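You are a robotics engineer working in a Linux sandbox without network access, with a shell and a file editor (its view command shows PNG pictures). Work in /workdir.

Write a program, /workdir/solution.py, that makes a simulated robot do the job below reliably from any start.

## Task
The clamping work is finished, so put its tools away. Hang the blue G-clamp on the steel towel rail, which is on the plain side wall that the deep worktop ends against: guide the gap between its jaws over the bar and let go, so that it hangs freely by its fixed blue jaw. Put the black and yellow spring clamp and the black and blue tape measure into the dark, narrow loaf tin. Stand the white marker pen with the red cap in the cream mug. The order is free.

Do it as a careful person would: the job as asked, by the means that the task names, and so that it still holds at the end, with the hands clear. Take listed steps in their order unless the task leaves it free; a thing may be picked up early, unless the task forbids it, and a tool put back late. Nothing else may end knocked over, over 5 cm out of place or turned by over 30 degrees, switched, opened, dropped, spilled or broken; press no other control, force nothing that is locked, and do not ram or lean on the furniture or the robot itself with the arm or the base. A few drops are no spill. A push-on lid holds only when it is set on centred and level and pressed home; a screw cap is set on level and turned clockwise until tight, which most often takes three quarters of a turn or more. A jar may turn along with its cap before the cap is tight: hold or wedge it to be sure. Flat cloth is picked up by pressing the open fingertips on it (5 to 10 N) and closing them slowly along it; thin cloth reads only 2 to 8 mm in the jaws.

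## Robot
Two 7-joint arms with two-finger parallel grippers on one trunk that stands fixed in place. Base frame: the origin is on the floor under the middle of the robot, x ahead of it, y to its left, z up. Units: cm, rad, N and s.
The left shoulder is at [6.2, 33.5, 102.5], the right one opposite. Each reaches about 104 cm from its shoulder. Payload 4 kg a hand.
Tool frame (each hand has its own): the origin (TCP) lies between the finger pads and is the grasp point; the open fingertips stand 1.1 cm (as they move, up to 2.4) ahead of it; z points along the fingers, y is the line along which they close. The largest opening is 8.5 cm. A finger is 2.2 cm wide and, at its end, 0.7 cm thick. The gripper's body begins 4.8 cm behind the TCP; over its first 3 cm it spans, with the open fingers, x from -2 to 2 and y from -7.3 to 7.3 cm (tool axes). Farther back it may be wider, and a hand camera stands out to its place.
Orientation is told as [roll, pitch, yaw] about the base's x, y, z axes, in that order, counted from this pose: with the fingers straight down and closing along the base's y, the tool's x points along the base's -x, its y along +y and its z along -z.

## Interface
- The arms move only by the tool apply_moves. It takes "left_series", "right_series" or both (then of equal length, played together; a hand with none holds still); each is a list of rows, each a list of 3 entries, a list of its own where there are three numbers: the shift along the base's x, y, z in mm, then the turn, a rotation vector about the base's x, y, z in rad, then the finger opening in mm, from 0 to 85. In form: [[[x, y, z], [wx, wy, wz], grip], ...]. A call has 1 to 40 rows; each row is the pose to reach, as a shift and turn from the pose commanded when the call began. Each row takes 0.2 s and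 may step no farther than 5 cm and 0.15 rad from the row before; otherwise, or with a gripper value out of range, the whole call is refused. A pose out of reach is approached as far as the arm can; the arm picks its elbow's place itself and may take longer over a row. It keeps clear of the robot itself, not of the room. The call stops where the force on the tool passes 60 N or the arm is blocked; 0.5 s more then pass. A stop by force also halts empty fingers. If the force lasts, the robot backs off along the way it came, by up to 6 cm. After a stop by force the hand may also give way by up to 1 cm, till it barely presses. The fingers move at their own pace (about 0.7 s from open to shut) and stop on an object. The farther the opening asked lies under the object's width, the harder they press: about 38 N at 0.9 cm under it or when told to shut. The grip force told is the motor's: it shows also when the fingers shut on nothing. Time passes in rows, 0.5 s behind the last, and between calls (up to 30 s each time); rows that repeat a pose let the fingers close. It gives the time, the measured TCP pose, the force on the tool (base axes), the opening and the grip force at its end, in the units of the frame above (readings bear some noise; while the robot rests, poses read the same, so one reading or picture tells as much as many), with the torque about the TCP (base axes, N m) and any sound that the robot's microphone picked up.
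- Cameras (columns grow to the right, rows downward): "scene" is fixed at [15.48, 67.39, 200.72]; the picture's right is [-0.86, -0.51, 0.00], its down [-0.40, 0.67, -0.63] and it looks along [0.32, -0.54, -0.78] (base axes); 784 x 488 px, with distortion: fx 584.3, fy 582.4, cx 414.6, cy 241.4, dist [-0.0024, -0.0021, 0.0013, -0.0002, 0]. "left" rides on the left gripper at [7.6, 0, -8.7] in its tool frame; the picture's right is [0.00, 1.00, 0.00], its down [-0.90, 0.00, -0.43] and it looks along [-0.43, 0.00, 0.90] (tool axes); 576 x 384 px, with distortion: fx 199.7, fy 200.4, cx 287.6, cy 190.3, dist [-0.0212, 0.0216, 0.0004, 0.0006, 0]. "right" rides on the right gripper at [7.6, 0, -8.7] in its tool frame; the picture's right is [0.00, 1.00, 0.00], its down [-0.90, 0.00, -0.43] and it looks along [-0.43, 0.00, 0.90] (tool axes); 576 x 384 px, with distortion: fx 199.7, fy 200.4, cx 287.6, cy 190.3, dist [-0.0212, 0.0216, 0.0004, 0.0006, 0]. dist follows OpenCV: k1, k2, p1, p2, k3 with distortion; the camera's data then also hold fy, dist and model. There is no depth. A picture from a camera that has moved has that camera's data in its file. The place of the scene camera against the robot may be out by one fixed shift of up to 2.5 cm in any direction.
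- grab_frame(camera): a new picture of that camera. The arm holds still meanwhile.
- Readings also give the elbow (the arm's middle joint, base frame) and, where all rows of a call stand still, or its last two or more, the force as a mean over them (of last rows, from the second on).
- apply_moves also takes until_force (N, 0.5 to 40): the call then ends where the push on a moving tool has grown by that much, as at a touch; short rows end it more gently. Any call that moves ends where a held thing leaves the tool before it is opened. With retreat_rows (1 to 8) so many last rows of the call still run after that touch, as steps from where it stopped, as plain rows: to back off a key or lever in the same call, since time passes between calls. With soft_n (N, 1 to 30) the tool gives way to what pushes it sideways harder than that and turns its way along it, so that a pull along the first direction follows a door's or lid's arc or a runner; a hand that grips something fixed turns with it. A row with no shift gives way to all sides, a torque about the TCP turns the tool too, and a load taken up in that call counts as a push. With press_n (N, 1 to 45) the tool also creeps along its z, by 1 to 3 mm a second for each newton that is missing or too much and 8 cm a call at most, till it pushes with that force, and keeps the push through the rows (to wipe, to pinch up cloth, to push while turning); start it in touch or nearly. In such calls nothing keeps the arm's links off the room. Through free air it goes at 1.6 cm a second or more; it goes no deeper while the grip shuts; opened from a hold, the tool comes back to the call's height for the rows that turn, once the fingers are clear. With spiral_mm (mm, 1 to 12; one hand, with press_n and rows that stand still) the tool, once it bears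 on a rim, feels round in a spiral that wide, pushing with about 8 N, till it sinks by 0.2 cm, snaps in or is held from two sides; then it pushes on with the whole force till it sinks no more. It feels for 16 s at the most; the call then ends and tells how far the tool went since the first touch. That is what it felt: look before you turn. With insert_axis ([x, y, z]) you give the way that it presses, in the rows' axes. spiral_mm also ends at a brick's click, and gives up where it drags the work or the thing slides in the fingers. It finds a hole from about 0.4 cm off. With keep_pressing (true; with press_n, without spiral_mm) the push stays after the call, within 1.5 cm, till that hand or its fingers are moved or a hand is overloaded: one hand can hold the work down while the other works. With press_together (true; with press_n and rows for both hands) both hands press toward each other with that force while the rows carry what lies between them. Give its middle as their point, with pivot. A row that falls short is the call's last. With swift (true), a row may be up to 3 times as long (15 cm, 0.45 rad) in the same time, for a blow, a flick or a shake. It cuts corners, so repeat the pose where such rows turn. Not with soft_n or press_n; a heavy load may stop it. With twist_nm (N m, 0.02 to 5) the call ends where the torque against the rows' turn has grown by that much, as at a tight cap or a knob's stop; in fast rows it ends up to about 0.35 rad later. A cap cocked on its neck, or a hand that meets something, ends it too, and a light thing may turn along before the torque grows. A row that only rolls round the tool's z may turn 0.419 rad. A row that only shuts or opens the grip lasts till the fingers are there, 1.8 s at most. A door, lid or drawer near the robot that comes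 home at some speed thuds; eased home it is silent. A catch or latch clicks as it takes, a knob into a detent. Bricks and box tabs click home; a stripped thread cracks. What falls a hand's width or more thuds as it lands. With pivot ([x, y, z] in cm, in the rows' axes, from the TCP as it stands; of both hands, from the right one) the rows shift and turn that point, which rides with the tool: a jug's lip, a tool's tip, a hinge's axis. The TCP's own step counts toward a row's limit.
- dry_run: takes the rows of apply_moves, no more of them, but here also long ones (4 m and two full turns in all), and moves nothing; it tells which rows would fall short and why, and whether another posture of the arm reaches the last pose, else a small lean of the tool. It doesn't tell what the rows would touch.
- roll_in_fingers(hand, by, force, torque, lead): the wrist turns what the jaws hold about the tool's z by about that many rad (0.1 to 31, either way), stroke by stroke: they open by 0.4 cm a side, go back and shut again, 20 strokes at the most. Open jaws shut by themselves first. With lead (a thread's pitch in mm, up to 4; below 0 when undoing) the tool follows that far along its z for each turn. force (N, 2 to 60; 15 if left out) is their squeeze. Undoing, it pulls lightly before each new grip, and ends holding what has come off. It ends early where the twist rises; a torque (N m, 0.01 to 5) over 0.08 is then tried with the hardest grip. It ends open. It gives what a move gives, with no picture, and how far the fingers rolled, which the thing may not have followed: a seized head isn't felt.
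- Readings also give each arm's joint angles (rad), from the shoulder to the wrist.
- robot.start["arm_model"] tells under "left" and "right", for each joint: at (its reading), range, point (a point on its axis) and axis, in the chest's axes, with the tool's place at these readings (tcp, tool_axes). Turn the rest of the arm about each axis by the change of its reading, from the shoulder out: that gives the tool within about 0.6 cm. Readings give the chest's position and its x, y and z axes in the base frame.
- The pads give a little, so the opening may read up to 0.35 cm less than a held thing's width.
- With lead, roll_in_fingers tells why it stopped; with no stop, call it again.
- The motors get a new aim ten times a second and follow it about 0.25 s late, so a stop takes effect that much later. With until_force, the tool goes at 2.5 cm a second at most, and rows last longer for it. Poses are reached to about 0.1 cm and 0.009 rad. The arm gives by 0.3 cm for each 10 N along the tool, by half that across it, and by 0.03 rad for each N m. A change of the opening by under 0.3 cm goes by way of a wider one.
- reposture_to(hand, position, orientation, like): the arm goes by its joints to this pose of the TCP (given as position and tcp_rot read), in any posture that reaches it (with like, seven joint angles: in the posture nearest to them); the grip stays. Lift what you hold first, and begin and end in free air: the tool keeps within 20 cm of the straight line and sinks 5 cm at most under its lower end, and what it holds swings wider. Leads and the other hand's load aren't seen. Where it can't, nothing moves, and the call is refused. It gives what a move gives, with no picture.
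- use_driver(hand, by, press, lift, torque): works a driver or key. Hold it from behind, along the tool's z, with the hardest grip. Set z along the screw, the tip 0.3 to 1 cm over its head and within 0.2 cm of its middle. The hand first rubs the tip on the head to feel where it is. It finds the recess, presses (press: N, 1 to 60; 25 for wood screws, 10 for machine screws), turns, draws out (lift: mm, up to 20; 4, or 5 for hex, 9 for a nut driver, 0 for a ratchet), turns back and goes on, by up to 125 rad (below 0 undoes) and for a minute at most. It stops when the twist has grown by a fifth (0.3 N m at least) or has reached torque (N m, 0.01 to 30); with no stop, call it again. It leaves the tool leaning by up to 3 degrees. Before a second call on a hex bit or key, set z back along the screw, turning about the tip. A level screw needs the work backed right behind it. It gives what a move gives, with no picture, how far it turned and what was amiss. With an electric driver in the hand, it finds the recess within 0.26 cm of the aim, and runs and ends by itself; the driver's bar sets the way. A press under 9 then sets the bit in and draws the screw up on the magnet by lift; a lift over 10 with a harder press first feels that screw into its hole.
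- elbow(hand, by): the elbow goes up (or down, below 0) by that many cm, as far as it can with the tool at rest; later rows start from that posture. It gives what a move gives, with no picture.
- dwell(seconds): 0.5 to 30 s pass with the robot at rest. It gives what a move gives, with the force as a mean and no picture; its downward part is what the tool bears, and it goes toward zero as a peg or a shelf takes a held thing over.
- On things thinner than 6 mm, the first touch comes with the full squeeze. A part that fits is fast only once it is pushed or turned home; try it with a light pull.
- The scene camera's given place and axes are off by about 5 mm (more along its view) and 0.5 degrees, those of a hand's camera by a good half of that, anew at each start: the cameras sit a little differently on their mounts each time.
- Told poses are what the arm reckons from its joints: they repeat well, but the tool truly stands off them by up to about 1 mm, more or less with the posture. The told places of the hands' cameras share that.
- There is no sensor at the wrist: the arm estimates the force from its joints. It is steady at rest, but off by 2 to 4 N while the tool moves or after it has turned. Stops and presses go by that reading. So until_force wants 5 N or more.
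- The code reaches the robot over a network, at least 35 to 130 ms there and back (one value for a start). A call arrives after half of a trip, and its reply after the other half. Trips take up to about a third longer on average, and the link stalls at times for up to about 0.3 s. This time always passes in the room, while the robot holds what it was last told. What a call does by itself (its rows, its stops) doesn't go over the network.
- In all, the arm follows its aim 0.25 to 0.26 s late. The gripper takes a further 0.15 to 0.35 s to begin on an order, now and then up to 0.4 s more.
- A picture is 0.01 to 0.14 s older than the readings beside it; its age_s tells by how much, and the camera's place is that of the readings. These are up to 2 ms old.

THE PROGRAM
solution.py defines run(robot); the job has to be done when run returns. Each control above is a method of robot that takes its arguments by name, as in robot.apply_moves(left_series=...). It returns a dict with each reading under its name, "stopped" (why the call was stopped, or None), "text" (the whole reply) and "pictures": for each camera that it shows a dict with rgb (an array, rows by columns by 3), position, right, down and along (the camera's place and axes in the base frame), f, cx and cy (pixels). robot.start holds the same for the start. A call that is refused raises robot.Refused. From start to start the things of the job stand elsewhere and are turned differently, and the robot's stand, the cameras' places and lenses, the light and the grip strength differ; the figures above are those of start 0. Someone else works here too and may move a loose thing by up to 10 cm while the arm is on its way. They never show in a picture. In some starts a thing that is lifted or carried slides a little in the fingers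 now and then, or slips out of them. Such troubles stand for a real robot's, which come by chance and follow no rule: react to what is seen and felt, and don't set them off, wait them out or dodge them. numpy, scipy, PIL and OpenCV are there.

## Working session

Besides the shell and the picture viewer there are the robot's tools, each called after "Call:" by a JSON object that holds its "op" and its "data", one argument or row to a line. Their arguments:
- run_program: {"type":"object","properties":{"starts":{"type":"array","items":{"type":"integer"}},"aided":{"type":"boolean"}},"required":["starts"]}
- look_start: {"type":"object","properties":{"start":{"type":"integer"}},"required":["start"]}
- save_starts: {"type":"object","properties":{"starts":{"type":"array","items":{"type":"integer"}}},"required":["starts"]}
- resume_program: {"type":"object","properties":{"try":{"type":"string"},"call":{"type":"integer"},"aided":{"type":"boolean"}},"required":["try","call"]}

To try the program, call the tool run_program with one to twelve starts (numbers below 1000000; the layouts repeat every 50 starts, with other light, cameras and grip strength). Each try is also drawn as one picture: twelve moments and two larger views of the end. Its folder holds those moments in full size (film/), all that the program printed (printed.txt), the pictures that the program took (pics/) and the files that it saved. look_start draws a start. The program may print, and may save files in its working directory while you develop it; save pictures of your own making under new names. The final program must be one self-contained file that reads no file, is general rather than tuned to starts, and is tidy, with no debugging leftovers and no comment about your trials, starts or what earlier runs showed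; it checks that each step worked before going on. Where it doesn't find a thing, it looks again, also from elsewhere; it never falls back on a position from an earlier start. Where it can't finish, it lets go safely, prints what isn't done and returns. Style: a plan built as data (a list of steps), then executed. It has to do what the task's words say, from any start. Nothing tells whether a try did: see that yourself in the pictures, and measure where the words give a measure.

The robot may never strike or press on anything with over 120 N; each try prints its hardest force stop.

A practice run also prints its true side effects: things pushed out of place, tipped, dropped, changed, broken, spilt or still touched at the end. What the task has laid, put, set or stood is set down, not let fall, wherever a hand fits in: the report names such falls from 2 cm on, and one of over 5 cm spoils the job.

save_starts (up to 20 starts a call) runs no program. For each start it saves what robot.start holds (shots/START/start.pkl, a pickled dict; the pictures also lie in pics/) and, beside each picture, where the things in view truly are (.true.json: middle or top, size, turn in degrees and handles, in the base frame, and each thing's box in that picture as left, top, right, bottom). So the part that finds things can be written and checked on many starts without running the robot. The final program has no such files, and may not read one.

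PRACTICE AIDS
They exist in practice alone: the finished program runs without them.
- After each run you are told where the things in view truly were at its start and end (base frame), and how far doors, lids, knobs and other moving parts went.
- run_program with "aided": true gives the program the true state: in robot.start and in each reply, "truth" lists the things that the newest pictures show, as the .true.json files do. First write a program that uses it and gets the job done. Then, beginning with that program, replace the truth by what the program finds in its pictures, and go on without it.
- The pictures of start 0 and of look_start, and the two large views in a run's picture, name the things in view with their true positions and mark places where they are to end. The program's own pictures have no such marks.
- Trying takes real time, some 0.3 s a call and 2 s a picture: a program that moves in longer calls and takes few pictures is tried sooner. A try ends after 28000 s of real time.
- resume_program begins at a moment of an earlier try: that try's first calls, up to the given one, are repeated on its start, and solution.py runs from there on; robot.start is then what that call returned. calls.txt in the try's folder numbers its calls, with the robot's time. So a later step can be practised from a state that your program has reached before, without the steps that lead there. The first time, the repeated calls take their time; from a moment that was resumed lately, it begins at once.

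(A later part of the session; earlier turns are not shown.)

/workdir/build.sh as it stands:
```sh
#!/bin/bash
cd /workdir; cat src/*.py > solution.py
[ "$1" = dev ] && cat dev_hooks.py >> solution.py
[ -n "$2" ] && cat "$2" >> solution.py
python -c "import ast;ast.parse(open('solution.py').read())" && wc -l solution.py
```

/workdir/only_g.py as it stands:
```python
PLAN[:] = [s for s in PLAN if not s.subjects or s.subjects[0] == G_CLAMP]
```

```bash
cd /workdir && cat src/j_job.py; cat dev_hooks.py tr.sh
```

```text
# ------------------------------------------------------------------ the job

TOUCH = 9.0
ATTEMPTS = 5
RAIL_LOOKS = [(48, (0, 0.8, 0.6)), (34, (0.3, 1, 0.1)), (32, (-0.3, 0.5, 1)), (36, (-0.3, 1, 0.4)), (36, (0.3, 0.7, 0.8))]
HOME_LOOKS = {RAIL: [(0.8, 1, 0.3), (-0.8, 1, 0.3)], TIN: [(0, 0, 1), (0.3, 0.2, 1)], MUG: [(0.4, 0, 1), (-0.4, 0, 1)]}
SQUARE = np.array([(x, y, 0) for x in (-1, 0, 1) for y in (-1, 0, 1)], float)


class Job:
    """Carries out the steps of the plan."""

    def __init__(self, robot):
        self.rig, self.scene = Rig(robot), Scene()
        self.planner, self.eyes = Planner(self.rig, self.scene), Eyes(self.rig, self.scene)
        self.ways_out = {hand: [] for hand in HANDS}
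        self.rough, self.doubted = {}, set()

    def carry_out(self, step):
        """Tries a step until it works, and tells whether it did."""
        for _ in range(ATTEMPTS):
            try:
                for hand in HANDS:
                    self.withdraw(hand)
                step.action(self, *step.subjects)
                return True
            except Setback as setback:
                print(f"{step.title}: {setback}")
                if isinstance(setback, Dropped):
                    self.scene.last_seen[setback.name] = setback.pose
        return False

    # Moving

    def is_near(self, stroke):
        distance, angle = apart(self.rig.tool(stroke.hand), stroke.keys[0])
        return distance < 4 and angle < 0.25 and abs(self.rig.joints(stroke.hand) - stroke.posture).max() < 0.4

    def go(self, stroke):
        """Brings a hand to the beginning of a stroke."""
        if self.is_near(stroke):
            if max(np.array(apart(self.rig.tool(stroke.hand), stroke.keys[0])) * [1, 15]) > 0.3:
                self.rig.slide(stroke.hand, stroke.keys[:1])
            return
        route = self.planner.route(stroke.hand, stroke.posture)
        if route is None:
            raise Setback(f"no free way was found for the {stroke.hand} arm")
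        self.rig.swing(stroke.hand, route, stroke.keys[0])

    def park(self, hand):
        """Parks an arm, and first the other one if that is in its way."""
        if self.planner.route(hand, PARKED) is None:
            self.go(self.planner.parked[other(hand)])
        self.go(self.planner.parked[hand])

    def open_free_hands(self):
        for hand in HANDS:
            if hand not in self.rig.loads:
                self.rig.set_grip(hand, WIDE_OPEN)

    def feel(self, hand, pose, leeway=0.5, step=1.0, touch=TOUCH):
        """Moves in where it may touch, noting the way out; a touch is welcome only within leeway of the pose."""
        self.ways_out[hand].insert(0, self.rig.tool(hand))
        touched = self.rig.slide(hand, [pose], step, touch)
        short = apart(self.rig.tool(hand), pose)[0]
        if touched and short > leeway:
            raise Setback(f"the {hand} hand met something {short:.1f} cm before its aim")
        return touched

    def withdraw(self, hand):
        """Takes a hand's way out; if that is cut short, its end is kept for one more try."""
        way = self.ways_out[hand]
        if way:
            self.ways_out[hand] = way[1:][-1:]
            self.rig.slide(hand, way, step=1.5)
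            self.ways_out[hand] = []

    def view(self, points, distance, direction, **options):
        """Takes a picture of the points with the hand that is best placed for it, an empty one if possible."""
        self.open_free_hands()
        strokes = [self.planner.viewpoint(hand, points, distance, direction) for hand in HANDS]
        stroke = min(filter(None, strokes), key=lambda stroke: stroke.cost + 3 * (stroke.hand in self.rig.loads), default=None)
        if stroke:
            self.go(stroke)
            return self.rig.look(stroke.hand, **options)

    # Finding things

    def survey(self):
        """Gets a rough idea of the room from the scene camera, with the arms in two places."""
        for _ in range(2):
            picture = self.rig.look("scene")
            self.eyes.scan(picture, WITHIN_REACH)
            self.eyes.add_rail_view(picture, afresh=True)
            self.stand_clear()
        self.rough = dict(self.scene.poses)

    def look_round(self):
        """Seeks the rail with the hands' cameras, from the middle of the room outward."""
        for heading in np.radians([-60, -110, -20, 60, 110, 20]):
            outward = turn(Z, heading)
            points = carry(shift(30, 0, 110) @ outward @ shift(55 * X), 15 * SQUARE)
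            picture = self.view(points, 55, 0.5 * Z - outward[:3, 0], masking_loads=True)
            if picture and self.eyes.add_rail_view(picture, afresh=True):
                return
        raise Setback("the rail was not seen in any direction")

    def locate_rail(self):
        """Fixes the rail from three near views."""
        if self.scene.rail is None:
            self.look_round()
        good = 0
        for distance, direction in RAIL_LOOKS:
            picture = self.view(self.scene.landmarks(RAIL), distance, self.scene.rail[:3, :3] @ direction, masking_loads=True)
            if picture and self.eyes.add_rail_view(picture, afresh=good < 2):
                good += 1
            if good == 3:
                self.doubted.discard(RAIL)
                return
        self.scene.rail, self.eyes.rail_views = None, []
        raise Setback("the hands' cameras did not bear out the place of the rail")

    def locate(self, name):
        """Fixes a resting thing from above, searching for it if it is not where it was thought to be."""
        if name == RAIL:
            return self.locate_rail()
        for place in self.search_places(name):
            points = self.scene.landmarks(name) if name in self.scene.poses else np.r_[place, WORKTOP] + 12 * SQUARE
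            picture = self.view(points, 32 if name in self.scene.poses else 42, Z)
            if picture is None:
                continue
            if name in self.scene.poses and self.eyes.spot(name, picture).match < SURE:
                self.scene.forget(name)
            self.eyes.scan(picture, place + 28 * SQUARE[:, :2])
            fixed = self.eyes.refresh(picture, reach=52)
            self.doubted -= set(fixed)
            if name in fixed:
                return
        raise Setback(f"the {name} was not found")

    def search_places(self, name):
        """Where to look for a thing: where it is thought to be, else ever farther from where it was last seen."""
        known = [self.scene.last_seen[name]] if name in self.scene.last_seen else list(self.scene.poses.values())
        origin = np.mean([pose[:2, 3] for pose in known] or [(60, 0)], axis=0)
        places = [origin] + sorted(WITHIN_REACH, key=lambda place: np.linalg.norm(place - origin))
        if name not in self.scene.poses:
            self.eyes.scan(self.rig.look("scene"), WITHIN_REACH)
        for _ in range(8):
            yield self.scene.poses[name][:2, 3] if name in self.scene.poses else places.pop(0)

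    def check_place(self, name, pictures):
        """Makes sure that a thing still rests where it did, with the scene camera if the pictures do not show it."""
        stays = self.eyes.confirm(name, pictures, 1.0)
        if stays is None:
            stays = self.eyes.confirm(name, [self.rig.look("scene")], 2.2)
        if stays is False:
            self.doubted.add(name)
            raise Setback(f"the {name} is no longer where it was")

    def locate_things(self):
        """Fixes every thing with a hand's camera, and learns from that how far the scene camera is out."""
        self.doubted |= set(SEEK_ORDER)
        for name in sorted(SEEK_ORDER, key=lambda name: (name not in self.scene.poses, name != TIN)):
            if name in self.doubted:
                self.locate(name)
            errors = [self.scene.poses[each][:3, 3] - pose[:3, 3] for each, pose in self.rough.items()
                      if each in self.scene.poses and each not in self.doubted]
            if len(errors) > 2:
                self.rig.scene_shift = np.median(errors, axis=0) * [1, 1, 0]

    # Taking hold

    def hover(self, name, home):
        """Brings a hand over a thing and looks, until the planned grasp fits what it sees."""
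        for _ in range(4):
            stroke, hold = self.planner.pick(name, home)
            planned = self.scene.poses[name]
            self.park(other(stroke.hand))
            self.go(stroke)
            picture = self.rig.look(stroke.hand)
            self.eyes.refresh(picture, reach=35)
            sighting = self.eyes.spot(name, picture)
            if sighting.match < SURE or sighting.visible < 0.5:
                self.locate(name)
                continue
            self.scene.move(name, sighting.pose)
            stroke.keys = sighting.pose @ inverse(planned) @ stroke.keys
            if displacement(SHAPES[name], planned, sighting.pose) < 2 and self.planner.still_clear(stroke, name):
                return stroke, hold
        raise Setback(f"the {name} was never where the hand had aimed")

    def pinch(self, stroke, name):
        """Shuts the fingers, and opens them again if they do not stop at the thing's width."""
        self.rig.set_grip(stroke.hand, 0.0)
        width = self.rig.opening(stroke.hand)
        if not -0.75 < width - stroke.width < 0.6:
            self.rig.set_grip(stroke.hand, stroke.opening)
            raise Setback(f"the fingers shut to {width:.1f} cm where the {name} should be {stroke.width:.1f} cm wide")

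    def fetch(self, name, home):
        """Picks a thing up from the worktop."""
        self.doubted.add(name)
        self.open_free_hands()
        stroke, hold = self.hover(name, home)
        hand, (hover, near, grasp, lifted) = stroke.hand, stroke.keys
        self.rig.set_grip(hand, stroke.opening)
        self.feel(hand, near)
        self.check_place(name, [self.rig.look(hand)])
        self.feel(hand, grasp, leeway=0.7, step=0.4)
        self.pinch(stroke, name)
        self.scene.spare_places[name] = self.scene.poses.pop(name)
        self.rig.loads[hand] = Load(name, hold)
        self.ways_out[hand] = [shift(3 * Z) @ self.rig.tool(hand), hover]
        self.withdraw(hand)

    def hand_over(self, giving, taking, hold):
        """Passes a thing to the other hand, for a grasp that suits its home."""
        giver, taker = giving.hand, taking.hand
        name, planned = self.rig.loads[giver].name, taking.keys[1] @ hold
        self.open_free_hands()
        self.go(giving)
        self.go(taking)
        self.eyes.fit_load(giver, [self.rig.look(hand) for hand in HANDS])
        if displacement(SHAPES[name], planned, self.rig.held(giver)) > 3:
            raise Setback(f"the {name} has shifted in the fingers")
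        before, grasp = self.rig.held(giver) @ inverse(planned) @ taking.keys
        self.rig.set_grip(taker, taking.opening)
        self.feel(taker, before)
        self.feel(taker, grasp, leeway=0.8)
        self.pinch(taking, name)
        self.rig.loads = {taker: Load(name, hold)}
        self.ways_out = {taker: [], giver: [giving.keys[1]]}
        self.rig.set_grip(giver, giving.opening)
        self.withdraw(giver)

    # Putting down

    def plan_delivery(self, home):
        """The stroke that takes the load home, after passing it between the hands where that is better."""
        for passes_left in (2, 1, 0):
            hand, = self.rig.loads
            self.park(other(hand))
            self.eyes.fit_load(hand, [self.rig.look(hand)])
            stroke = self.planner.place(hand, home)
            limit = stroke.cost if stroke else np.inf
            passing = self.planner.handover(hand, home, limit) if passes_left and limit > HANDOVER_COST + 1.5 else None
            if not passing:
                break
            self.hand_over(*passing)
        if not stroke:
            raise Setback(f"the {hand} hand has no way to the {home} in this grasp")
        return stroke

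    def post_watcher(self, stroke, home):
        """Has the free hand look across the plane in which the load can slip, at the load and its home."""
        watcher, load = other(stroke.hand), self.rig.loads[stroke.hand]
        points = np.vstack([carry(self.rig.held(stroke.hand), SHAPES[load.name].middles[::2]), self.scene.landmarks(home)])
        across = stroke.keys[0][:3, 1] * [1, 1, 0]
        across *= np.sign(across @ (self.rig.arms[watcher].shoulder - points.mean(axis=0)))
        self.open_free_hands()
        post = self.planner.viewpoint(watcher, points, 36, across + 0.9 * Z, beside=stroke)
        if post:
            self.go(post)

    def line_up(self, stroke, home):
        """Brings the load before its home and corrects its aim by what the cameras show there."""
        hand = stroke.hand
        self.go(stroke)
        if home in SHAPES:
            self.post_watcher(stroke, home)
        for _ in range(4):
            pictures = [self.rig.look(each) for each in HANDS]
            self.eyes.fit_load(hand, pictures)
            if home in SHAPES:
                self.check_place(home, pictures)
            elif home == RAIL:
                self.eyes.add_rail_view(self.rig.look(hand, masking_loads=True), afresh=False)
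            stroke = self.planner.place(hand, home)
            if not stroke:
                raise Setback(f"the {hand} hand has no way to the {home} any more")
            arrived = self.is_near(stroke)
            self.go(stroke)
            if arrived:
                return stroke
        raise Setback("the load kept shifting in the fingers")

    def let_go(self, stroke, home):
        """Lowers the load until it is borne, opens the fingers and draws the hand back."""
        hand, (_, entry, low, rest, back, away) = stroke.hand, stroke.keys
        name, beyond = self.rig.loads[hand].name, 1.5 if home == RAIL else 0.7
        self.doubted.add(home)
        self.feel(hand, entry)
        self.feel(hand, low)
        borne = self.feel(hand, shift(-beyond * Z) @ rest, leeway=beyond + 1.3, step=0.2, touch=6.0)
        if home == RAIL and not borne:
            raise Setback("the rail did not take the clamp's weight")
        if home in SHAPES:
            self.check_place(home, [self.rig.look(each) for each in HANDS])
        self.doubted.discard(home)
        self.scene.poses[name] = self.scene.last_seen[name] = self.rig.held(hand)
        self.scene.homes[name] = home
        del self.rig.loads[hand]
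        self.ways_out[hand] = [self.rig.tool(hand) @ inverse(rest) @ back, away]
        self.rig.set_grip(hand, stroke.opening)
        self.withdraw(hand)

    def deliver(self, home):
        self.let_go(self.line_up(self.plan_delivery(home), home), home)

    def is_home(self, name, home):
        """Looks whether a thing that was last seen near its home is there, from a second side if need be."""
        frame = self.scene.rail if home == RAIL else self.scene.poses[home]
        if name in self.scene.last_seen and np.linalg.norm((self.scene.last_seen[name] - frame)[:2, 3]) < 16:
            for direction in HOME_LOOKS[home]:
                points = self.scene.landmarks(name if home == RAIL and name in self.scene.poses else home)
                picture = self.view(points, 30, frame[:3, :3] @ direction)
                if picture and self.eyes.at_home(name, home, picture):
                    return True
        self.scene.forget(name)
        return False

    # The steps of the plan

    def put_away(self, name, home):
        if home in self.doubted or (self.scene.rail is None if home == RAIL else home not in self.scene.poses):
            self.locate(home)
        if not self.rig.loads:
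            if (name in self.scene.homes or name not in self.scene.poses) and self.is_home(name, home):
                return
            if name in self.doubted or name not in self.scene.poses:
                self.locate(name)
            self.fetch(name, home)
        self.deliver(home)
        if not self.is_home(name, home):
            raise Setback(f"the pictures do not show the {name} at the {home}")

    def empty_hands(self):
        """Sets down what is still held, where it was taken from."""
        for name in [load.name for load in self.rig.loads.values()]:
            self.deliver(SPARE_PLACE)
            self.scene.forget(name)

    def stand_clear(self):
        for hand in HANDS:
            self.park(hand)


@dataclass
class Step:
    title: str
    action: callable
    subjects: tuple = ()


PLAN = [
    Step("survey the room", Job.survey),
    Step("locate the towel rail", Job.locate_rail),
    Step("locate the things on the worktop", Job.locate_things),
    Step("hang the G-clamp on the towel rail", Job.put_away, (G_CLAMP, RAIL)),
    Step("put the spring clamp into the loaf tin", Job.put_away, (SPRING_CLAMP, TIN)),
    Step("put the tape measure into the loaf tin", Job.put_away, (TAPE, TIN)),
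    Step("stand the marker pen in the mug", Job.put_away, (MARKER, MUG)),
    Step("take the hands clear", Job.stand_clear),
]
LET_GO_SAFELY = Step("set down what is held", Job.empty_hands)


def run(robot):
    job, waiting = Job(robot), PLAN
    for _ in range(3):
        failed = []
        for step in waiting:
            if not job.carry_out(step):
                failed.append(step)
                if not job.carry_out(LET_GO_SAFELY):
                    print("Not done:", "; ".join(each.title for each in [LET_GO_SAFELY] + waiting[waiting.index(step):]))
                    return
        if not failed:
            print("All the tools are put away.")
            return
        waiting = [step for step in PLAN if step in failed or step is PLAN[-1]]
    print("Not done:", "; ".join(step.title for step in failed))


# ===== development hooks (not part of the final program) =====
import pickle as _pickle, time as _time, functools as _ft
np.set_printoptions(precision=2, suppress=True, linewidth=200)
_D = dict(n=0, log=open("trace.txt", "w"), recs=[], job=None)
def _say(*a):
    t = _D["job"].rig.readings.get("time_s", 0) if _D["job"] else 0
    print("%6.1f" % t, "%3d" % _time.process_time(), *a, file=_D["log"], flush=True)
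def _ps(P):
    return "None" if P is None else "(%.1f %.1f %.1f y%d)" % (*P[:3, 3], np.degrees(yaw_of(P)))
def _ss(s):
    return "%s m%.2f v%.2f o%.2f" % (_ps(s.pose), s.match, s.visible, s.outline)
def _hook(cls, name, after=None, before=None):
    f = getattr(cls, name)
    @_ft.wraps(f)
    def g(self, *a, **k):
        if before: before(self, *a, **k)
        r = f(self, *a, **k)
        if after: after(self, r, *a, **k)
        return r
    setattr(cls, name, g)
def _state(job):
    return dict(poses=dict(job.scene.poses), homes=dict(job.scene.homes), rail=job.scene.rail, shift=job.rig.scene_shift.copy(),
                loads={h: (l.name, l.pose.copy()) for h, l in job.rig.loads.items()},
                readings={k: v for k, v in job.rig.readings.items() if k not in ("pictures", "arm_model", "text")})
def _dump():
    _pickle.dump(_D["recs"], open("recs.pkl", "wb"))
def _looked(rig, picture, camera, **k):
    if _D["recs"]: _D["recs"][-1]["after"] = _state(_D["job"])
    picture.tag = "#%d%s" % (len(_D["recs"]), camera[0])
    _D["recs"].append(dict(camera=camera, before=_state(_D["job"]), options=k, truth=_D.get("truth")))
    _say("look", picture.tag, picture.eye.round(0)); _dump()
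class _Spy:
    def __init__(s, robot): s._r = robot
    def __getattr__(s, n): return getattr(s._r, n)
    def reposture_to(s, **k):
        try: return s._r.reposture_to(**k)
        except s._r.Refused:
            rig = _D["job"].rig; _say("REFUSED", k["hand"], "from", rig.joints(k["hand"]).tolist(), "to", np.round(k["like"], 2).tolist(), "other", rig.joints(other(k["hand"])).tolist()); raise
    def grab_frame(s, **k):
        r = s._r.grab_frame(**k); _D["truth"] = r.get("truth"); return r
_hook(Job, "__init__", before=lambda s, robot: None, after=lambda s, r, robot: (_D.update(job=s), _pickle.dump({k: v for k, v in robot.start.items() if k != "pictures"}, open("start.pkl", "wb"))))
_hook(Rig, "look", _looked)
def _called(rig, r, control, **k):
    h = k.get("hand") or ("left" if "left_series" in k else "right")
    _say("  ", control[:6], h[0], _ps(rig.tool(h)), "w%.2f/%d" % (rig.opening(h), rig.readings[h + "_gripper_force"]), "F", rig.force(h).round(0), (rig.readings.get("stopped") or "")[:90],
         rig.readings.get("sound") or rig.readings.get("sounds") or "")
_hook(Rig, "_call", _called)
_hook(Eyes, "spot", lambda e, r, name, p, *a: _say("   spot", p.tag, name, _ss(r), "d%.2f" % (displacement(SHAPES[name], e.scene.poses[name], r.pose))))
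_hook(Eyes, "scan", lambda e, r, p, pl: _say("   scan", p.tag, *[n[:2] + _ps(P) for n, P in e.scene.poses.items()]))
_hook(Eyes, "confirm", lambda e, r, name, ps, t: _say("   confirm", *[p.tag for p in ps], name, r))
def _hold(G):
    g = inverse(G); return "at%s z%s y%s" % ((g[:3, 3] + 1.5 * g[:3, 2]).round(1), g[:3, 2].round(2), g[:3, 1].round(2))
_hook(Eyes, "fit_load", lambda e, r, h, ps: _say("   fit_load", *[p.tag for p in ps], "d%.2f" % r, _hold(e.rig.loads[h].pose)))
_hook(Eyes, "add_rail_view", lambda e, r, p, afresh: _say("   rail", p.tag, r, _ps(e.scene.rail), max(_D.pop("sups", [[0]]), key=sum)))
_hook(Eyes, "at_home", lambda e, r, n, h, p: _say("   at_home", p.tag, n, r, _ps(e.scene.poses.get(n)), _D.get("judged")))
_hook(Patch, "judge", lambda s, r, pose: _D.update(judged=_ss(r)))
_fr = fit_rail
def fit_rail(views, pose):
    r = _fr(views, pose); _D.setdefault("sups", []).append(np.round(r[1], 2)); return r
def _st(s):
    return "None" if not s else "%s c%.1f lean%d w%.1f" % (s.hand, s.cost, np.degrees(np.arccos(np.clip(-s.keys[min(3, len(s.keys) - 1)][2, 2], -1, 1))), s.width)
_hook(Planner, "pick", lambda p, r, n, *a: _say("PICK", n, _st(r[0]), _hold(r[1])))
_hook(Planner, "place", lambda p, r, h, home: _say("PLACE", home, _st(r), _ps(r.keys[3] @ p.rig.loads[h].pose) if r else ""))
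_hook(Planner, "handover", lambda p, r, *a: _say("HANDOVER", _hold(r[2]) if r else None))
_hook(Planner, "viewpoint", lambda p, r, h, *a, **k: _say("   viewpoint", h, _st(r)))
_hook(Job, "carry_out", before=lambda j, step: _say("=====", step.title), after=lambda j, r, step: _say("=====", r))
_print = print
def print(*a, **k):
    _print(*a, **k)
    if "file" not in k: _say("!!!!!", *a)
_run = run
def run(robot):
    try:
        _run(_Spy(robot))
    finally:
        if _D["recs"]: _D["recs"][-1]["after"] = _state(_D["job"])
        _dump()
        _print("sim time %.0f" % _D["job"].rig.readings["time_s"], "pictures", len(_D["recs"]))
#!/bin/bash
# tr.sh run [from] [to]
grep -v "viewpoint\|  spot\| look #\|scan #" runs/$1*/trace.txt | awk -v a=${2:-0} -v b=${3:-9999} '$1>=a && $1<=b' | cut -c1-200 | awk '/repost/{n++; last=$0; next} {if(n){print last, "x" n; n=0} print}' | sed 's/  */ /g; s/apply_/mv/'
```

```bash
cd /workdir && ./build.sh dev only_g.py
```

```text
2041 solution.py
```

Call:
{"op": "run_program", "data": {
  "starts": [0,8,11,37,16,29],
  "aided": true
}}

```text
start 0: the program ran to its end; ended at 195 s after 69 calls; force stops 0; side effects: none; picture: runs/009_start0/film.png
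truly, at the start (base frame, cm): spring clamp middle [77.7, 9.8, 91.2], turned -90.0 degrees; loaf tin middle [89.0, 20.0, 93.5], turned -90.0 degrees; tape measure middle [74.1, 25.3, 93.3], turned 121.0 degrees; marker pen middle [75.3, 48.5, 90.9], turned -52.0 degrees; mug top [88.0, 42.0, 90.7], turned 90.0 degrees; g clamp middle [80.9, -6.9, 91.3], turned -168.0 degrees; towel rail top [35.0, -57.5, 110.7], turned -90.0 degrees
truly, at the end (base frame, cm): spring clamp middle [77.7, 9.8, 91.2], turned -90.0 degrees; loaf tin middle [89.0, 20.0, 93.5], turned -90.0 degrees; tape measure middle [74.1, 25.3, 93.3], turned 121.0 degrees; marker pen middle [75.3, 48.5, 90.9], turned -52.0 degrees; mug top [88.0, 42.0, 90.7], turned 90.0 degrees; g clamp middle [46.1, -57.9, 103.2], turned 68.0 degrees; towel rail top [35.0, -57.5, 110.7], turned -90.0 degrees
truly, parts that move: top tool drawer slides from 0 (shut) to 420 (open) mm: 0 at the start, 0 to 0 on the way, 0 at the end; spare battery release button turns from 0 (shut) to 14 (open) degrees: -0 at the start, -0 to -0 on the way, -0 at the end; spray bottle trigger turns from 0 (shut) to 20 (open) degrees: -0 at the start, -0 to -0 on the way, -0 at the end
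hang the G-clamp on the towel rail: the G-clamp is no longer where it was
All the tools are put away.
sim time 195 pictures 20

start 8: the program ran to its end; ended at 152 s after 63 calls; force stops 0; side effects: none; picture: runs/009_start8/film.png
truly, at the start (base frame, cm): spring clamp middle [44.4, 37.2, 91.2], turned -45.0 degrees; loaf tin middle [45.3, 52.3, 93.5], turned -45.0 degrees; tape measure middle [28.6, 47.5, 93.3], turned -177.0 degrees; marker pen middle [6.2, 69.5, 90.9], turned 119.0 degrees; mug top [22.3, 73.5, 90.7], turned 165.0 degrees; g clamp middle [65.6, 23.6, 91.3], turned 63.0 degrees; towel rail top [61.9, -40.7, 110.7], turned -45.0 degrees
truly, at the end (base frame, cm): spring clamp middle [44.4, 37.2, 91.2], turned -45.0 degrees; loaf tin middle [45.3, 52.3, 93.5], turned -45.0 degrees; tape measure middle [28.6, 47.5, 93.3], turned -177.0 degrees; marker pen middle [6.2, 69.5, 90.9], turned 119.0 degrees; g clamp middle [67.5, -36.0, 103.2], turned -108.0 degrees; towel rail top [61.9, -40.7, 110.7], turned -45.0 degrees
truly, parts that move: meter dial turns from 0 (shut) to 165 (open) degrees: 0 at the start, 0 to 0 on the way, 0 at the end; top tool drawer slides from 0 (shut) to 420 (open) mm: 0 at the start, 0 to 0 on the way, 0 at the end; spare battery release button turns from 0 (shut) to 14 (open) degrees: -0 at the start, -0 to -0 on the way, -0 at the end; cleaning cupboard left door turns from 0 (shut) to 100 (open) degrees: 0 at the start, 0 to 0 on the way, 0 at the end
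All the tools are put away.
sim time 152 pictures 16

start 11: the program ran to its end; ended at 186 s after 83 calls; force stops 0; side effects: none; picture: runs/009_start11/film.png
truly, at the start (base frame, cm): spring clamp middle [48.0, 26.6, 91.2], turned -45.0 degrees; loaf tin middle [48.8, 41.7, 93.5], turned -45.0 degrees; tape measure middle [35.1, 34.6, 93.3], turned -72.0 degrees; marker pen middle [9.0, 56.9, 90.9], turned -44.0 degrees; mug top [30.3, 54.1, 90.7], turned 14.0 degrees; g clamp middle [71.1, 13.3, 91.3], turned 128.0 degrees; towel rail top [65.4, -51.3, 110.7], turned -45.0 degrees; mug middle [32.1, 54.5, 94.7], turned 14.0 degrees
truly, at the end (base frame, cm): spring clamp middle [48.0, 26.6, 91.2], turned -45.0 degrees; loaf tin middle [48.8, 41.7, 93.5], turned -45.0 degrees; tape measure middle [35.1, 34.6, 93.3], turned -72.0 degrees; marker pen middle [9.0, 56.9, 90.9], turned -44.0 degrees; mug top [30.3, 54.1, 90.7], turned 14.0 degrees; g clamp middle [66.4, -50.9, 103.2], turned -25.0 degrees; towel rail top [65.4, -51.3, 110.7], turned -45.0 degrees; mug middle [32.1, 54.5, 94.7], turned 14.0 degrees
truly, parts that move: spare battery release button turns from 0 (shut) to 14 (open) degrees: -0 at the start, -0 to -0 on the way, -0 at the end; spray bottle trigger turns from 0 (shut) to 20 (open) degrees: -0 at the start, -0 to -0 on the way, -0 at the end
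hang the G-clamp on the towel rail: the G-clamp left the fingers
hang the G-clamp on the towel rail: the fingers shut to 0.0 cm where the G-clamp should be 2.2 cm wide
hang the G-clamp on the towel rail: the robot refused a move (it found no way there; nothing moved)
All the tools are put away.
sim time 186 pictures 23

start 37: the program ran to its end; ended at 129 s after 60 calls; force stops 0; side effects: none; picture: runs/009_start37/film.png
truly, at the start (base frame, cm): spring clamp middle [62.1, 19.5, 91.2], turned -45.0 degrees; loaf tin middle [62.9, 34.6, 93.5], turned -45.0 degrees; tape measure middle [52.0, 29.4, 93.3], turned 166.0 degrees; marker pen middle [41.3, 36.3, 90.9], turned 88.0 degrees; mug top [31.9, 58.3, 90.7], turned 102.0 degrees; g clamp middle [82.3, 5.7, 91.3], turned 111.0 degrees; towel rail top [79.5, -58.3, 110.7], turned -45.0 degrees; mug middle [31.5, 60.1, 94.7], turned 102.0 degrees; 13 amp fuse middle [59.3, 50.5, 90.3], turned 35.0 degrees
truly, at the end (base frame, cm): spring clamp middle [62.1, 19.5, 91.2], turned -45.0 degrees; loaf tin middle [62.9, 34.6, 93.5], turned -45.0 degrees; tape measure middle [52.0, 29.4, 93.3], turned 166.0 degrees; marker pen middle [41.3, 36.3, 90.9], turned 88.0 degrees; g clamp middle [83.1, -55.5, 103.2], turned -46.0 degrees; towel rail top [79.5, -58.3, 110.7], turned -45.0 degrees; mug middle [31.5, 60.1, 94.7], turned 102.0 degrees
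truly, parts that move: spare battery release button turns from 0 (shut) to 14 (open) degrees: -0 at the start, -0 to -0 on the way, -0 at the end
All the tools are put away.
sim time 129 pictures 16

start 16: the program ran to its end; ended at 228 s after 88 calls; force stops 0; side effects: none; picture: runs/009_start16/film.png
truly, at the start (base frame, cm): spring clamp middle [61.9, 14.5, 91.2], turned 74.0 degrees; loaf tin middle [74.0, 25.0, 93.5], turned -90.0 degrees; tape measure middle [58.8, 29.6, 93.3], turned 84.0 degrees; marker pen middle [59.8, 62.8, 90.9], turned 172.0 degrees; mug top [68.9, 47.2, 90.7], turned 41.0 degrees; g clamp middle [64.8, -4.7, 91.3], turned 144.0 degrees; towel rail top [20.0, -52.5, 110.7], turned -90.0 degrees
truly, at the end (base frame, cm): spring clamp middle [61.9, 14.5, 91.2], turned 74.0 degrees; loaf tin middle [74.0, 25.0, 93.5], turned -90.0 degrees; tape measure middle [58.8, 29.6, 93.3], turned 84.0 degrees; marker pen middle [59.8, 62.8, 90.9], turned 172.0 degrees; mug top [68.9, 47.2, 90.7], turned 41.0 degrees; g clamp middle [20.6, -53.0, 103.2], turned -45.0 degrees; towel rail top [20.0, -52.5, 110.7], turned -90.0 degrees
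truly, parts that move: spare battery release button turns from 0 (shut) to 14 (open) degrees: -0 at the start, -0 to -0 on the way, -0 at the end; meter dial turns from 0 (shut) to 165 (open) degrees: 0 at the start, 0 to 0 on the way, 0 at the end
hang the G-clamp on the towel rail: the G-clamp is no longer where it was
All the tools are put away.
sim time 228 pictures 22

start 29: the program ran to its end; ended at 911 s after 367 calls; force stops 0; side effects: g clamp on the floor; picture: runs/009_start29/film.png
truly, at the start (base frame, cm): spring clamp middle [52.7, 4.9, 91.2], turned -90.0 degrees; loaf tin middle [64.0, 15.0, 93.5], turned -90.0 degrees; tape measure middle [49.3, 19.0, 93.3], turned -90.0 degrees; marker pen middle [57.8, 41.5, 90.9], turned 177.0 degrees; mug top [63.3, 52.5, 90.7], turned -2.0 degrees; g clamp middle [54.7, -17.4, 91.3], turned 79.0 degrees; towel rail top [10.0, -62.5, 110.7], turned -90.0 degrees; support batten middle [75.5, -18.0, 92.2], turned -90.0 degrees
truly, at the end (base frame, cm): spring clamp middle [52.7, 4.9, 91.2], turned -90.0 degrees; loaf tin middle [64.0, 15.0, 93.5], turned -90.0 degrees; tape measure middle [49.3, 19.0, 93.3], turned -90.0 degrees; marker pen middle [57.8, 41.5, 90.9], turned 177.0 degrees; g clamp middle [35.6, -43.5, 1.3], turned -70.0 degrees; towel rail top [10.0, -62.5, 110.7], turned -90.0 degrees
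truly, parts that move: spare battery release button turns from 0 (shut) to 14 (open) degrees: -0 at the start, -0 to -0 on the way, -0 at the end; meter dial turns from 0 (shut) to 165 (open) degrees: 0 at the start, 0 to 0 on the way, 0 at the end; cleaning cupboard left door turns from 0 (shut) to 100 (open) degrees: 0 at the start, 0 to 0 on the way, 0 at the end; spray bottle trigger turns from 0 (shut) to 20 (open) degrees: -0 at the start, -0 to -0 on the way, -0 at the end
hang the G-clamp on the towel rail: the G-clamp left the fingers
hang the G-clamp on the towel rail: the G-clamp was not found
hang the G-clamp on the towel rail: the G-clamp was not found
hang the G-clamp on the towel rail: the G-clamp was not found
hang the G-clamp on the towel rail: the G-clamp was not found
hang the G-clamp on the towel rail: the G-clamp was not found
hang the G-clamp on the towel rail: the G-clamp was not found
hang the G-clamp on the towel rail: the G-clamp was not found
hang the G-clamp on the towel rail: the G-clamp was not found
hang the G-clamp on the towel rail: the G-clamp was not found
hang the G-clamp on the towel rail: the G-clamp was not found
hang the G-clamp on the towel rail: the G-clamp was not found
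hang the G-clamp on the towel rail: the G-clamp was not found
hang the G-clamp on the towel rail: the G-clamp was not found
hang the G-clamp on the towel rail: the G-clamp was not found
Not done: hang the G-clamp on the towel rail
sim time 911 pictures 140
```

```bash
cd /workdir; ./tr.sh 009_start29 60 190
```

```text
 63.7 28 repost l (61.8 51.2 114.9 y32) w8.50/0 F [-2. -0. 0.] x3
 63.7 29 ===== True
 63.7 29 ===== hang the G-clamp on the towel rail
 63.7 34 PICK G-clamp left c8.0 lean0 w2.2 at[ 3.8 3.7 -0.1] z[ 0. 0. -1.] y[-0. 1. 0.]
 80.5 34 repost l (51.8 -13.1 104.7 y-100) w8.50/0 F [ 0. 0. -1.] x5
 83.6 35 mv l (51.8 -13.1 104.7 y-100) w4.19/0 F [-0. 0. -1.] 
 87.0 35 mv l (51.7 -12.8 97.7 y-101) w4.19/0 F [ 0. -0. 1.] 
 87.0 35 confirm #9l G-clamp True
 91.3 35 mv l (51.8 -13.1 92.8 y-101) w4.19/0 F [0. 1. 1.] 
 92.8 35 mv l (51.7 -13.1 92.7 y-101) w2.21/25 F [-0. 1. 2.] 
 95.0 35 mv l (51.8 -12.9 104.6 y-102) w2.21/25 F [-1. 1. -5.] 
 95.0 36 fit_load #10l d1.10 at[3.8 3.8 0.7] z[-0.03 0.04 -1. ] y[0.02 1. 0.03]
 95.0 36 PLACE towel rail None 
 95.0 36 HANDOVER at[-0.7 3.7 0.4] z[-0.26 -0. 0.97] y[-0. -1. -0.]
 108.4 36 repost r (56.5 -0.2 131.5 y-13) w8.50/0 F [-0. 0. 2.] x5
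 108.4 36 fit_load #11l #12r d0.41 at[3.8 3.8 0.6] z[-0.02 0.03 -1. ] y[0. 1. 0.03]
 110.5 36 mv r (56.5 -0.2 131.6 y-13) w4.24/0 F [-0. 0. 1.] 
 111.3 36 mv r (56.6 -0.2 131.7 y-13) w4.24/0 F [ 0. -1. -1.] 
 115.1 36 mv r (58.3 7.8 132.1 y-13) w4.24/0 F [0. 0. 0.] 
 116.6 36 mv r (58.2 7.8 132.2 y-12) w2.40/25 F [-0. 3. -1.] 
 118.4 36 mv l (54.2 10.8 131.8 y2) w4.24/0 F [ 2. -1. -1.] 
 120.1 36 mv l (53.9 18.8 131.8 y2) w4.24/0 F [ 2. -3. -1.] 
 125.6 37 repost l (31.0 32.9 130.6 y-91) w4.19/0 F [ 1. 1. -0.] x2
 125.6 37 fit_load #13r d1.81 at[-1. 3.7 -0.1] z[-0.37 0.02 0.93] y[ 0.12 -0.99 0.07]
 125.6 44 PLACE towel rail right c2.2 lean75 w2.3 (13.2 -63.0 102.6 y-23)
 146.2 48 repost r (45.8 -30.0 128.7 y36) w1.20/26 F [-5. 1. 2.] x3
 148.1 48 !!!!! hang the G-clamp on the towel rail: the G-clamp left the fingers
 150.4 48 mv l (31.0 32.9 130.6 y-91) w8.50/0 F [-0. 0. 1.] 
 153.1 48 mv r (35.9 -42.5 116.3 y24) w8.50/0 F [-1. -2. 4.] 
```

```bash
cd /workdir && ./tr.sh 009_start11 60 190; grep REFUSED runs/009_start11/trace.txt
```

```text
 61.7 19 mv r (67.5 11.3 105.2 y-52) w4.23/0 F [-2. -2. 1.] 
 65.4 19 mv r (66.1 9.8 98.0 y-51) w4.23/0 F [ 1. 1. -2.] 
 65.4 20 confirm #9r G-clamp True
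 69.0 20 mv r (67.4 10.7 93.1 y-51) w4.23/0 F [ 0. -1. 2.] 
 70.7 20 mv r (67.4 10.7 93.2 y-51) w2.12/34 F [ 2. -1. 3.] 
 72.0 20 !!!!! hang the G-clamp on the towel rail: the G-clamp left the fingers
 73.9 20 mv r (67.3 10.7 105.0 y-51) w0.00/26 F [ 0. -2. 2.] 
 77.6 21 mv r (67.3 10.7 105.1 y-51) w8.49/0 F [ 0. -1. 2.] 
 82.7 22 repost r (67.0 12.1 110.7 y1) w8.49/0 F [ 1. -1. 2.] x2
 82.7 23 PICK G-clamp right c4.0 lean16 w2.2 at[1.1 3.7 0.5] z[ 0. 0. -1.] y[-0. 1. 0.]
 89.3 23 repost r (68.4 11.9 105.2 y-52) w8.49/0 F [-0. -2. 3.] x2
 91.7 24 mv r (68.4 11.9 105.2 y-52) w4.21/0 F [ 1. -2. 3.] 
 95.4 24 mv r (66.7 10.8 97.9 y-53) w4.21/0 F [-1. 1. 0.] 
 95.4 24 confirm #13r G-clamp True
 99.2 24 mv r (67.8 11.6 93.2 y-53) w4.21/0 F [ 0. 0. -1.] 
 101.1 24 mv r (67.8 11.6 93.6 y-53) w0.00/28 F [ 1. -1. 0.] stopped in row 2 (right hand): the held thing left the tool; the commanded pose is now the 
 102.7 24 mv r (67.8 11.6 93.5 y-53) w4.16/0 F [ 1. -0. -2.] 
 102.7 24 !!!!! hang the G-clamp on the towel rail: the fingers shut to 0.0 cm where the G-clamp should be 2.2 cm wide
 105.3 24 mv r (68.4 11.9 105.1 y-53) w4.16/0 F [ 1. 1. -1.] 
 107.2 24 mv r (68.5 11.8 105.2 y-53) w8.50/0 F [ 0. 0. -0.] 
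 109.0 25 repost r (64.7 13.3 112.8 y-42) w8.50/0 F [-0. -1. -0.] x1
 109.0 30 PICK G-clamp right c5.5 lean30 w2.2 at[-3.6 0.3 0.3] z[ 0. -0.5 -0.87] y[1. 0. 0.]
 124.2 30 repost r (73.8 10.1 104.8 y-145) w8.50/0 F [-1. 2. 0.] x3
 126.5 31 mv r (73.8 10.1 104.9 y-145) w4.21/0 F [-1. 1. 2.] 
 130.3 31 mv r (71.1 8.9 97.3 y-143) w4.21/0 F [ 2. 1. -4.] 
 130.3 31 confirm #16r G-clamp True
 134.0 31 mv r (73.2 10.5 92.8 y-143) w4.21/0 F [-2. -0. 1.] 
 135.7 31 mv r (73.2 10.5 92.9 y-143) w2.28/34 F [-0. -0. 2.] 
 138.1 31 mv r (73.1 10.5 104.8 y-142) w2.16/35 F [-1. -2. -3.] 
 138.1 31 fit_load #17r d4.52 at[-3.2 0.7 1.1] z[ 0.17 -0.44 -0.88] y[ 0.96 -0.13 0.25]
 138.1 32 PLACE towel rail right c2.3 lean89 w2.2 (65.8 -52.4 102.2 y21)
 142.6 32 repost r (83.6 -1.9 126.3 y-137) w2.16/35 F [ 0. -0. -4.] x1
 142.6 32 REFUSED right from [-0.045, 0.677, -0.764, 1.124, -1.997, -0.216, -0.653] to [-0.45, 0.42, -0.82, 1.57, -1.43, 0.66, -1.23] other [0.017, -0.248, 0.007, 1.248, 0.007, 1.854, 1.588]
 142.6 32 !!!!! hang the G-clamp on the towel rail: the robot refused a move (it found no way there; nothing moved)
 142.6 32 fit_load #18r d0.65 at[-3.3 1. 1.4] z[ 0.17 -0.48 -0.86] y[ 0.95 -0.15 0.27]
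 142.6 32 PLACE towel rail right c2.2 lean88 w2.2 (65.8 -52.4 102.2 y21)
 150.6 33 repost r (55.2 -46.4 101.7 y118) w2.16/34 F [ 2. 0. -3.] x3
 150.6 33 fit_load #19l #20r d0.40 at[-3.3 1.2 1.4] z[ 0.16 -0.45 -0.88] y[ 0.95 -0.18 0.27]
 150.6 33 rail #21r False (66.4 -51.5 109.1 y43) [0.76 0.8 0.65 0.02]
 150.6 33 PLACE towel rail right c1.6 lean88 w2.2 (65.8 -52.4 102.2 y21)
 153.3 33 mv r (55.1 -46.3 101.8 y119) w2.16/34 F [ 2. -0. -4.] 
 155.4 33 mv r (57.5 -49.0 101.6 y119) w2.16/34 F [-0. 0. -5.] 
 158.8 33 mv r (62.2 -53.8 101.0 y120) w2.16/34 F [-3. 2. -4.] 
 160.9 33 mv r (62.2 -53.9 100.1 y119) w2.16/34 F [-0. 2. -2.] stopped in row 7 (right hand): the force on the tool changed by as much as was asked; the 
 162.7 33 mv r (62.2 -54.0 100.1 y119) w4.21/0 F [0. 2. 0.] 
 166.4 33 mv r (50.8 -48.8 101.8 y119) w4.21/0 F [ 2. 1. -0.] 
 168.1 33 mv r (50.8 -48.8 101.8 y119) w8.50/0 F [ 2. 0. -0.] 
 178.6 34 repost r (57.8 -34.1 107.4 y14) w8.50/0 F [-2. -2. 1.] x3
 178.6 34 at_home #22r G-clamp True (66.9 -51.5 103.0 y-41) (66.9 -51.5 103.0 y-41) m0.84 v1.00 o0.48
 178.6 34 ===== True
 178.6 34 ===== take the hands clear
 185.6 34 repost r (30.9 -32.9 130.6 y91) w8.50/0 F [-1. -3. -2.] x2
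 185.6 34 ===== True
 185.6 34 !!!!! All the tools are put away.
 142.6  32 REFUSED right from [-0.045, 0.677, -0.764, 1.124, -1.997, -0.216, -0.653] to [-0.45, 0.42, -0.82, 1.57, -1.43, 0.66, -1.23] other [0.017, -0.248, 0.007, 1.248, 0.007, 1.854, 1.588]
```

```bash
cd /workdir && awk '$1>=120 && $1<=151' runs/009_start29/trace.txt | cut -c1-220; grep -n "" runs/009_start29/calls.txt | sed -n 45,56p | cut -c1-400; awk '$1>=69 && $1<=75' runs/009_start11/trace.txt | cut -c1-260
```

```text
 120.1  36    apply_ l (53.9 18.8 131.8 y2) w4.24/0 F [ 2. -3. -1.]  
 122.3  37    repost l (47.5 17.8 123.7 y-24) w4.24/0 F [-1. -0. -1.]  
 125.6  37    repost l (31.0 32.9 130.6 y-91) w4.19/0 F [ 1.  1. -0.]  
 125.6  37 look #13r [ 64.  -2. 132.]
 125.6  37    fit_load #13r d1.81 at[-1.   3.7 -0.1] z[-0.37  0.02  0.93] y[ 0.12 -0.99  0.07]
 125.6  44 PLACE towel rail right c2.2 lean75 w2.3 (13.2 -63.0 102.6 y-23)
 140.3  48    repost r (44.1 7.8 120.7 y22) w2.32/25 F [-3.  1.  1.]  
 143.3  48    repost r (43.2 -8.4 117.4 y42) w1.20/26 F [-2.  0.  2.]  
 146.2  48    repost r (45.8 -30.0 128.7 y36) w1.20/26 F [-5.  1.  2.]  
 148.1  48 !!!!! hang the G-clamp on the towel rail: the G-clamp left the fingers
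 148.1  48 look #14s [109.   8. 196.]
 148.1  48    scan #14s mu(63.3 52.6 90.0 y-2) sp(50.7 5.1 91.2 y-89) ta(49.4 19.1 93.3 y-90) lo(64.1 15.2 90.0 y89) ma(57.7 41.5 90.9 y177)
 150.4  48    apply_ l (31.0 32.9 130.6 y-91) w8.50/0 F [-0.  0.  1.]  
45:45 108.5 s grab_frame
46:46 110.5 s apply_moves
47:47 111.3 s apply_moves
48:48 115.1 s apply_moves
49:49 116.6 s apply_moves
50:50 118.4 s apply_moves
51:51 120.1 s apply_moves
52:52 122.3 s reposture_to
53:53 125.6 s reposture_to
54:54 125.6 s grab_frame
55:55 140.3 s reposture_to
56:56 143.3 s reposture_to
  69.0  20    apply_ r (67.4 10.7 93.1 y-51) w4.23/0 F [ 0. -1.  2.]  
  70.7  20    apply_ r (67.4 10.7 93.2 y-51) w2.12/34 F [ 2. -1.  3.]  
  72.0  20 !!!!! hang the G-clamp on the towel rail: the G-clamp left the fingers
  73.9  20    apply_ r (67.3 10.7 105.0 y-51) w0.00/26 F [ 0. -2.  2.]  
  73.9  20 look #10s [ 63.  65. 203.]
  73.9  21    scan #10s mu(30.3 54.1 90.0 y13) sp(46.3 25.1 91.2 y-45) ta(35.2 34.3 93.3 y-70) lo(48.8 41.8 90.0 y135) ma(9.0 57.0 90.9 y-43) G-(72.2 13.5 91.3 y126)
```

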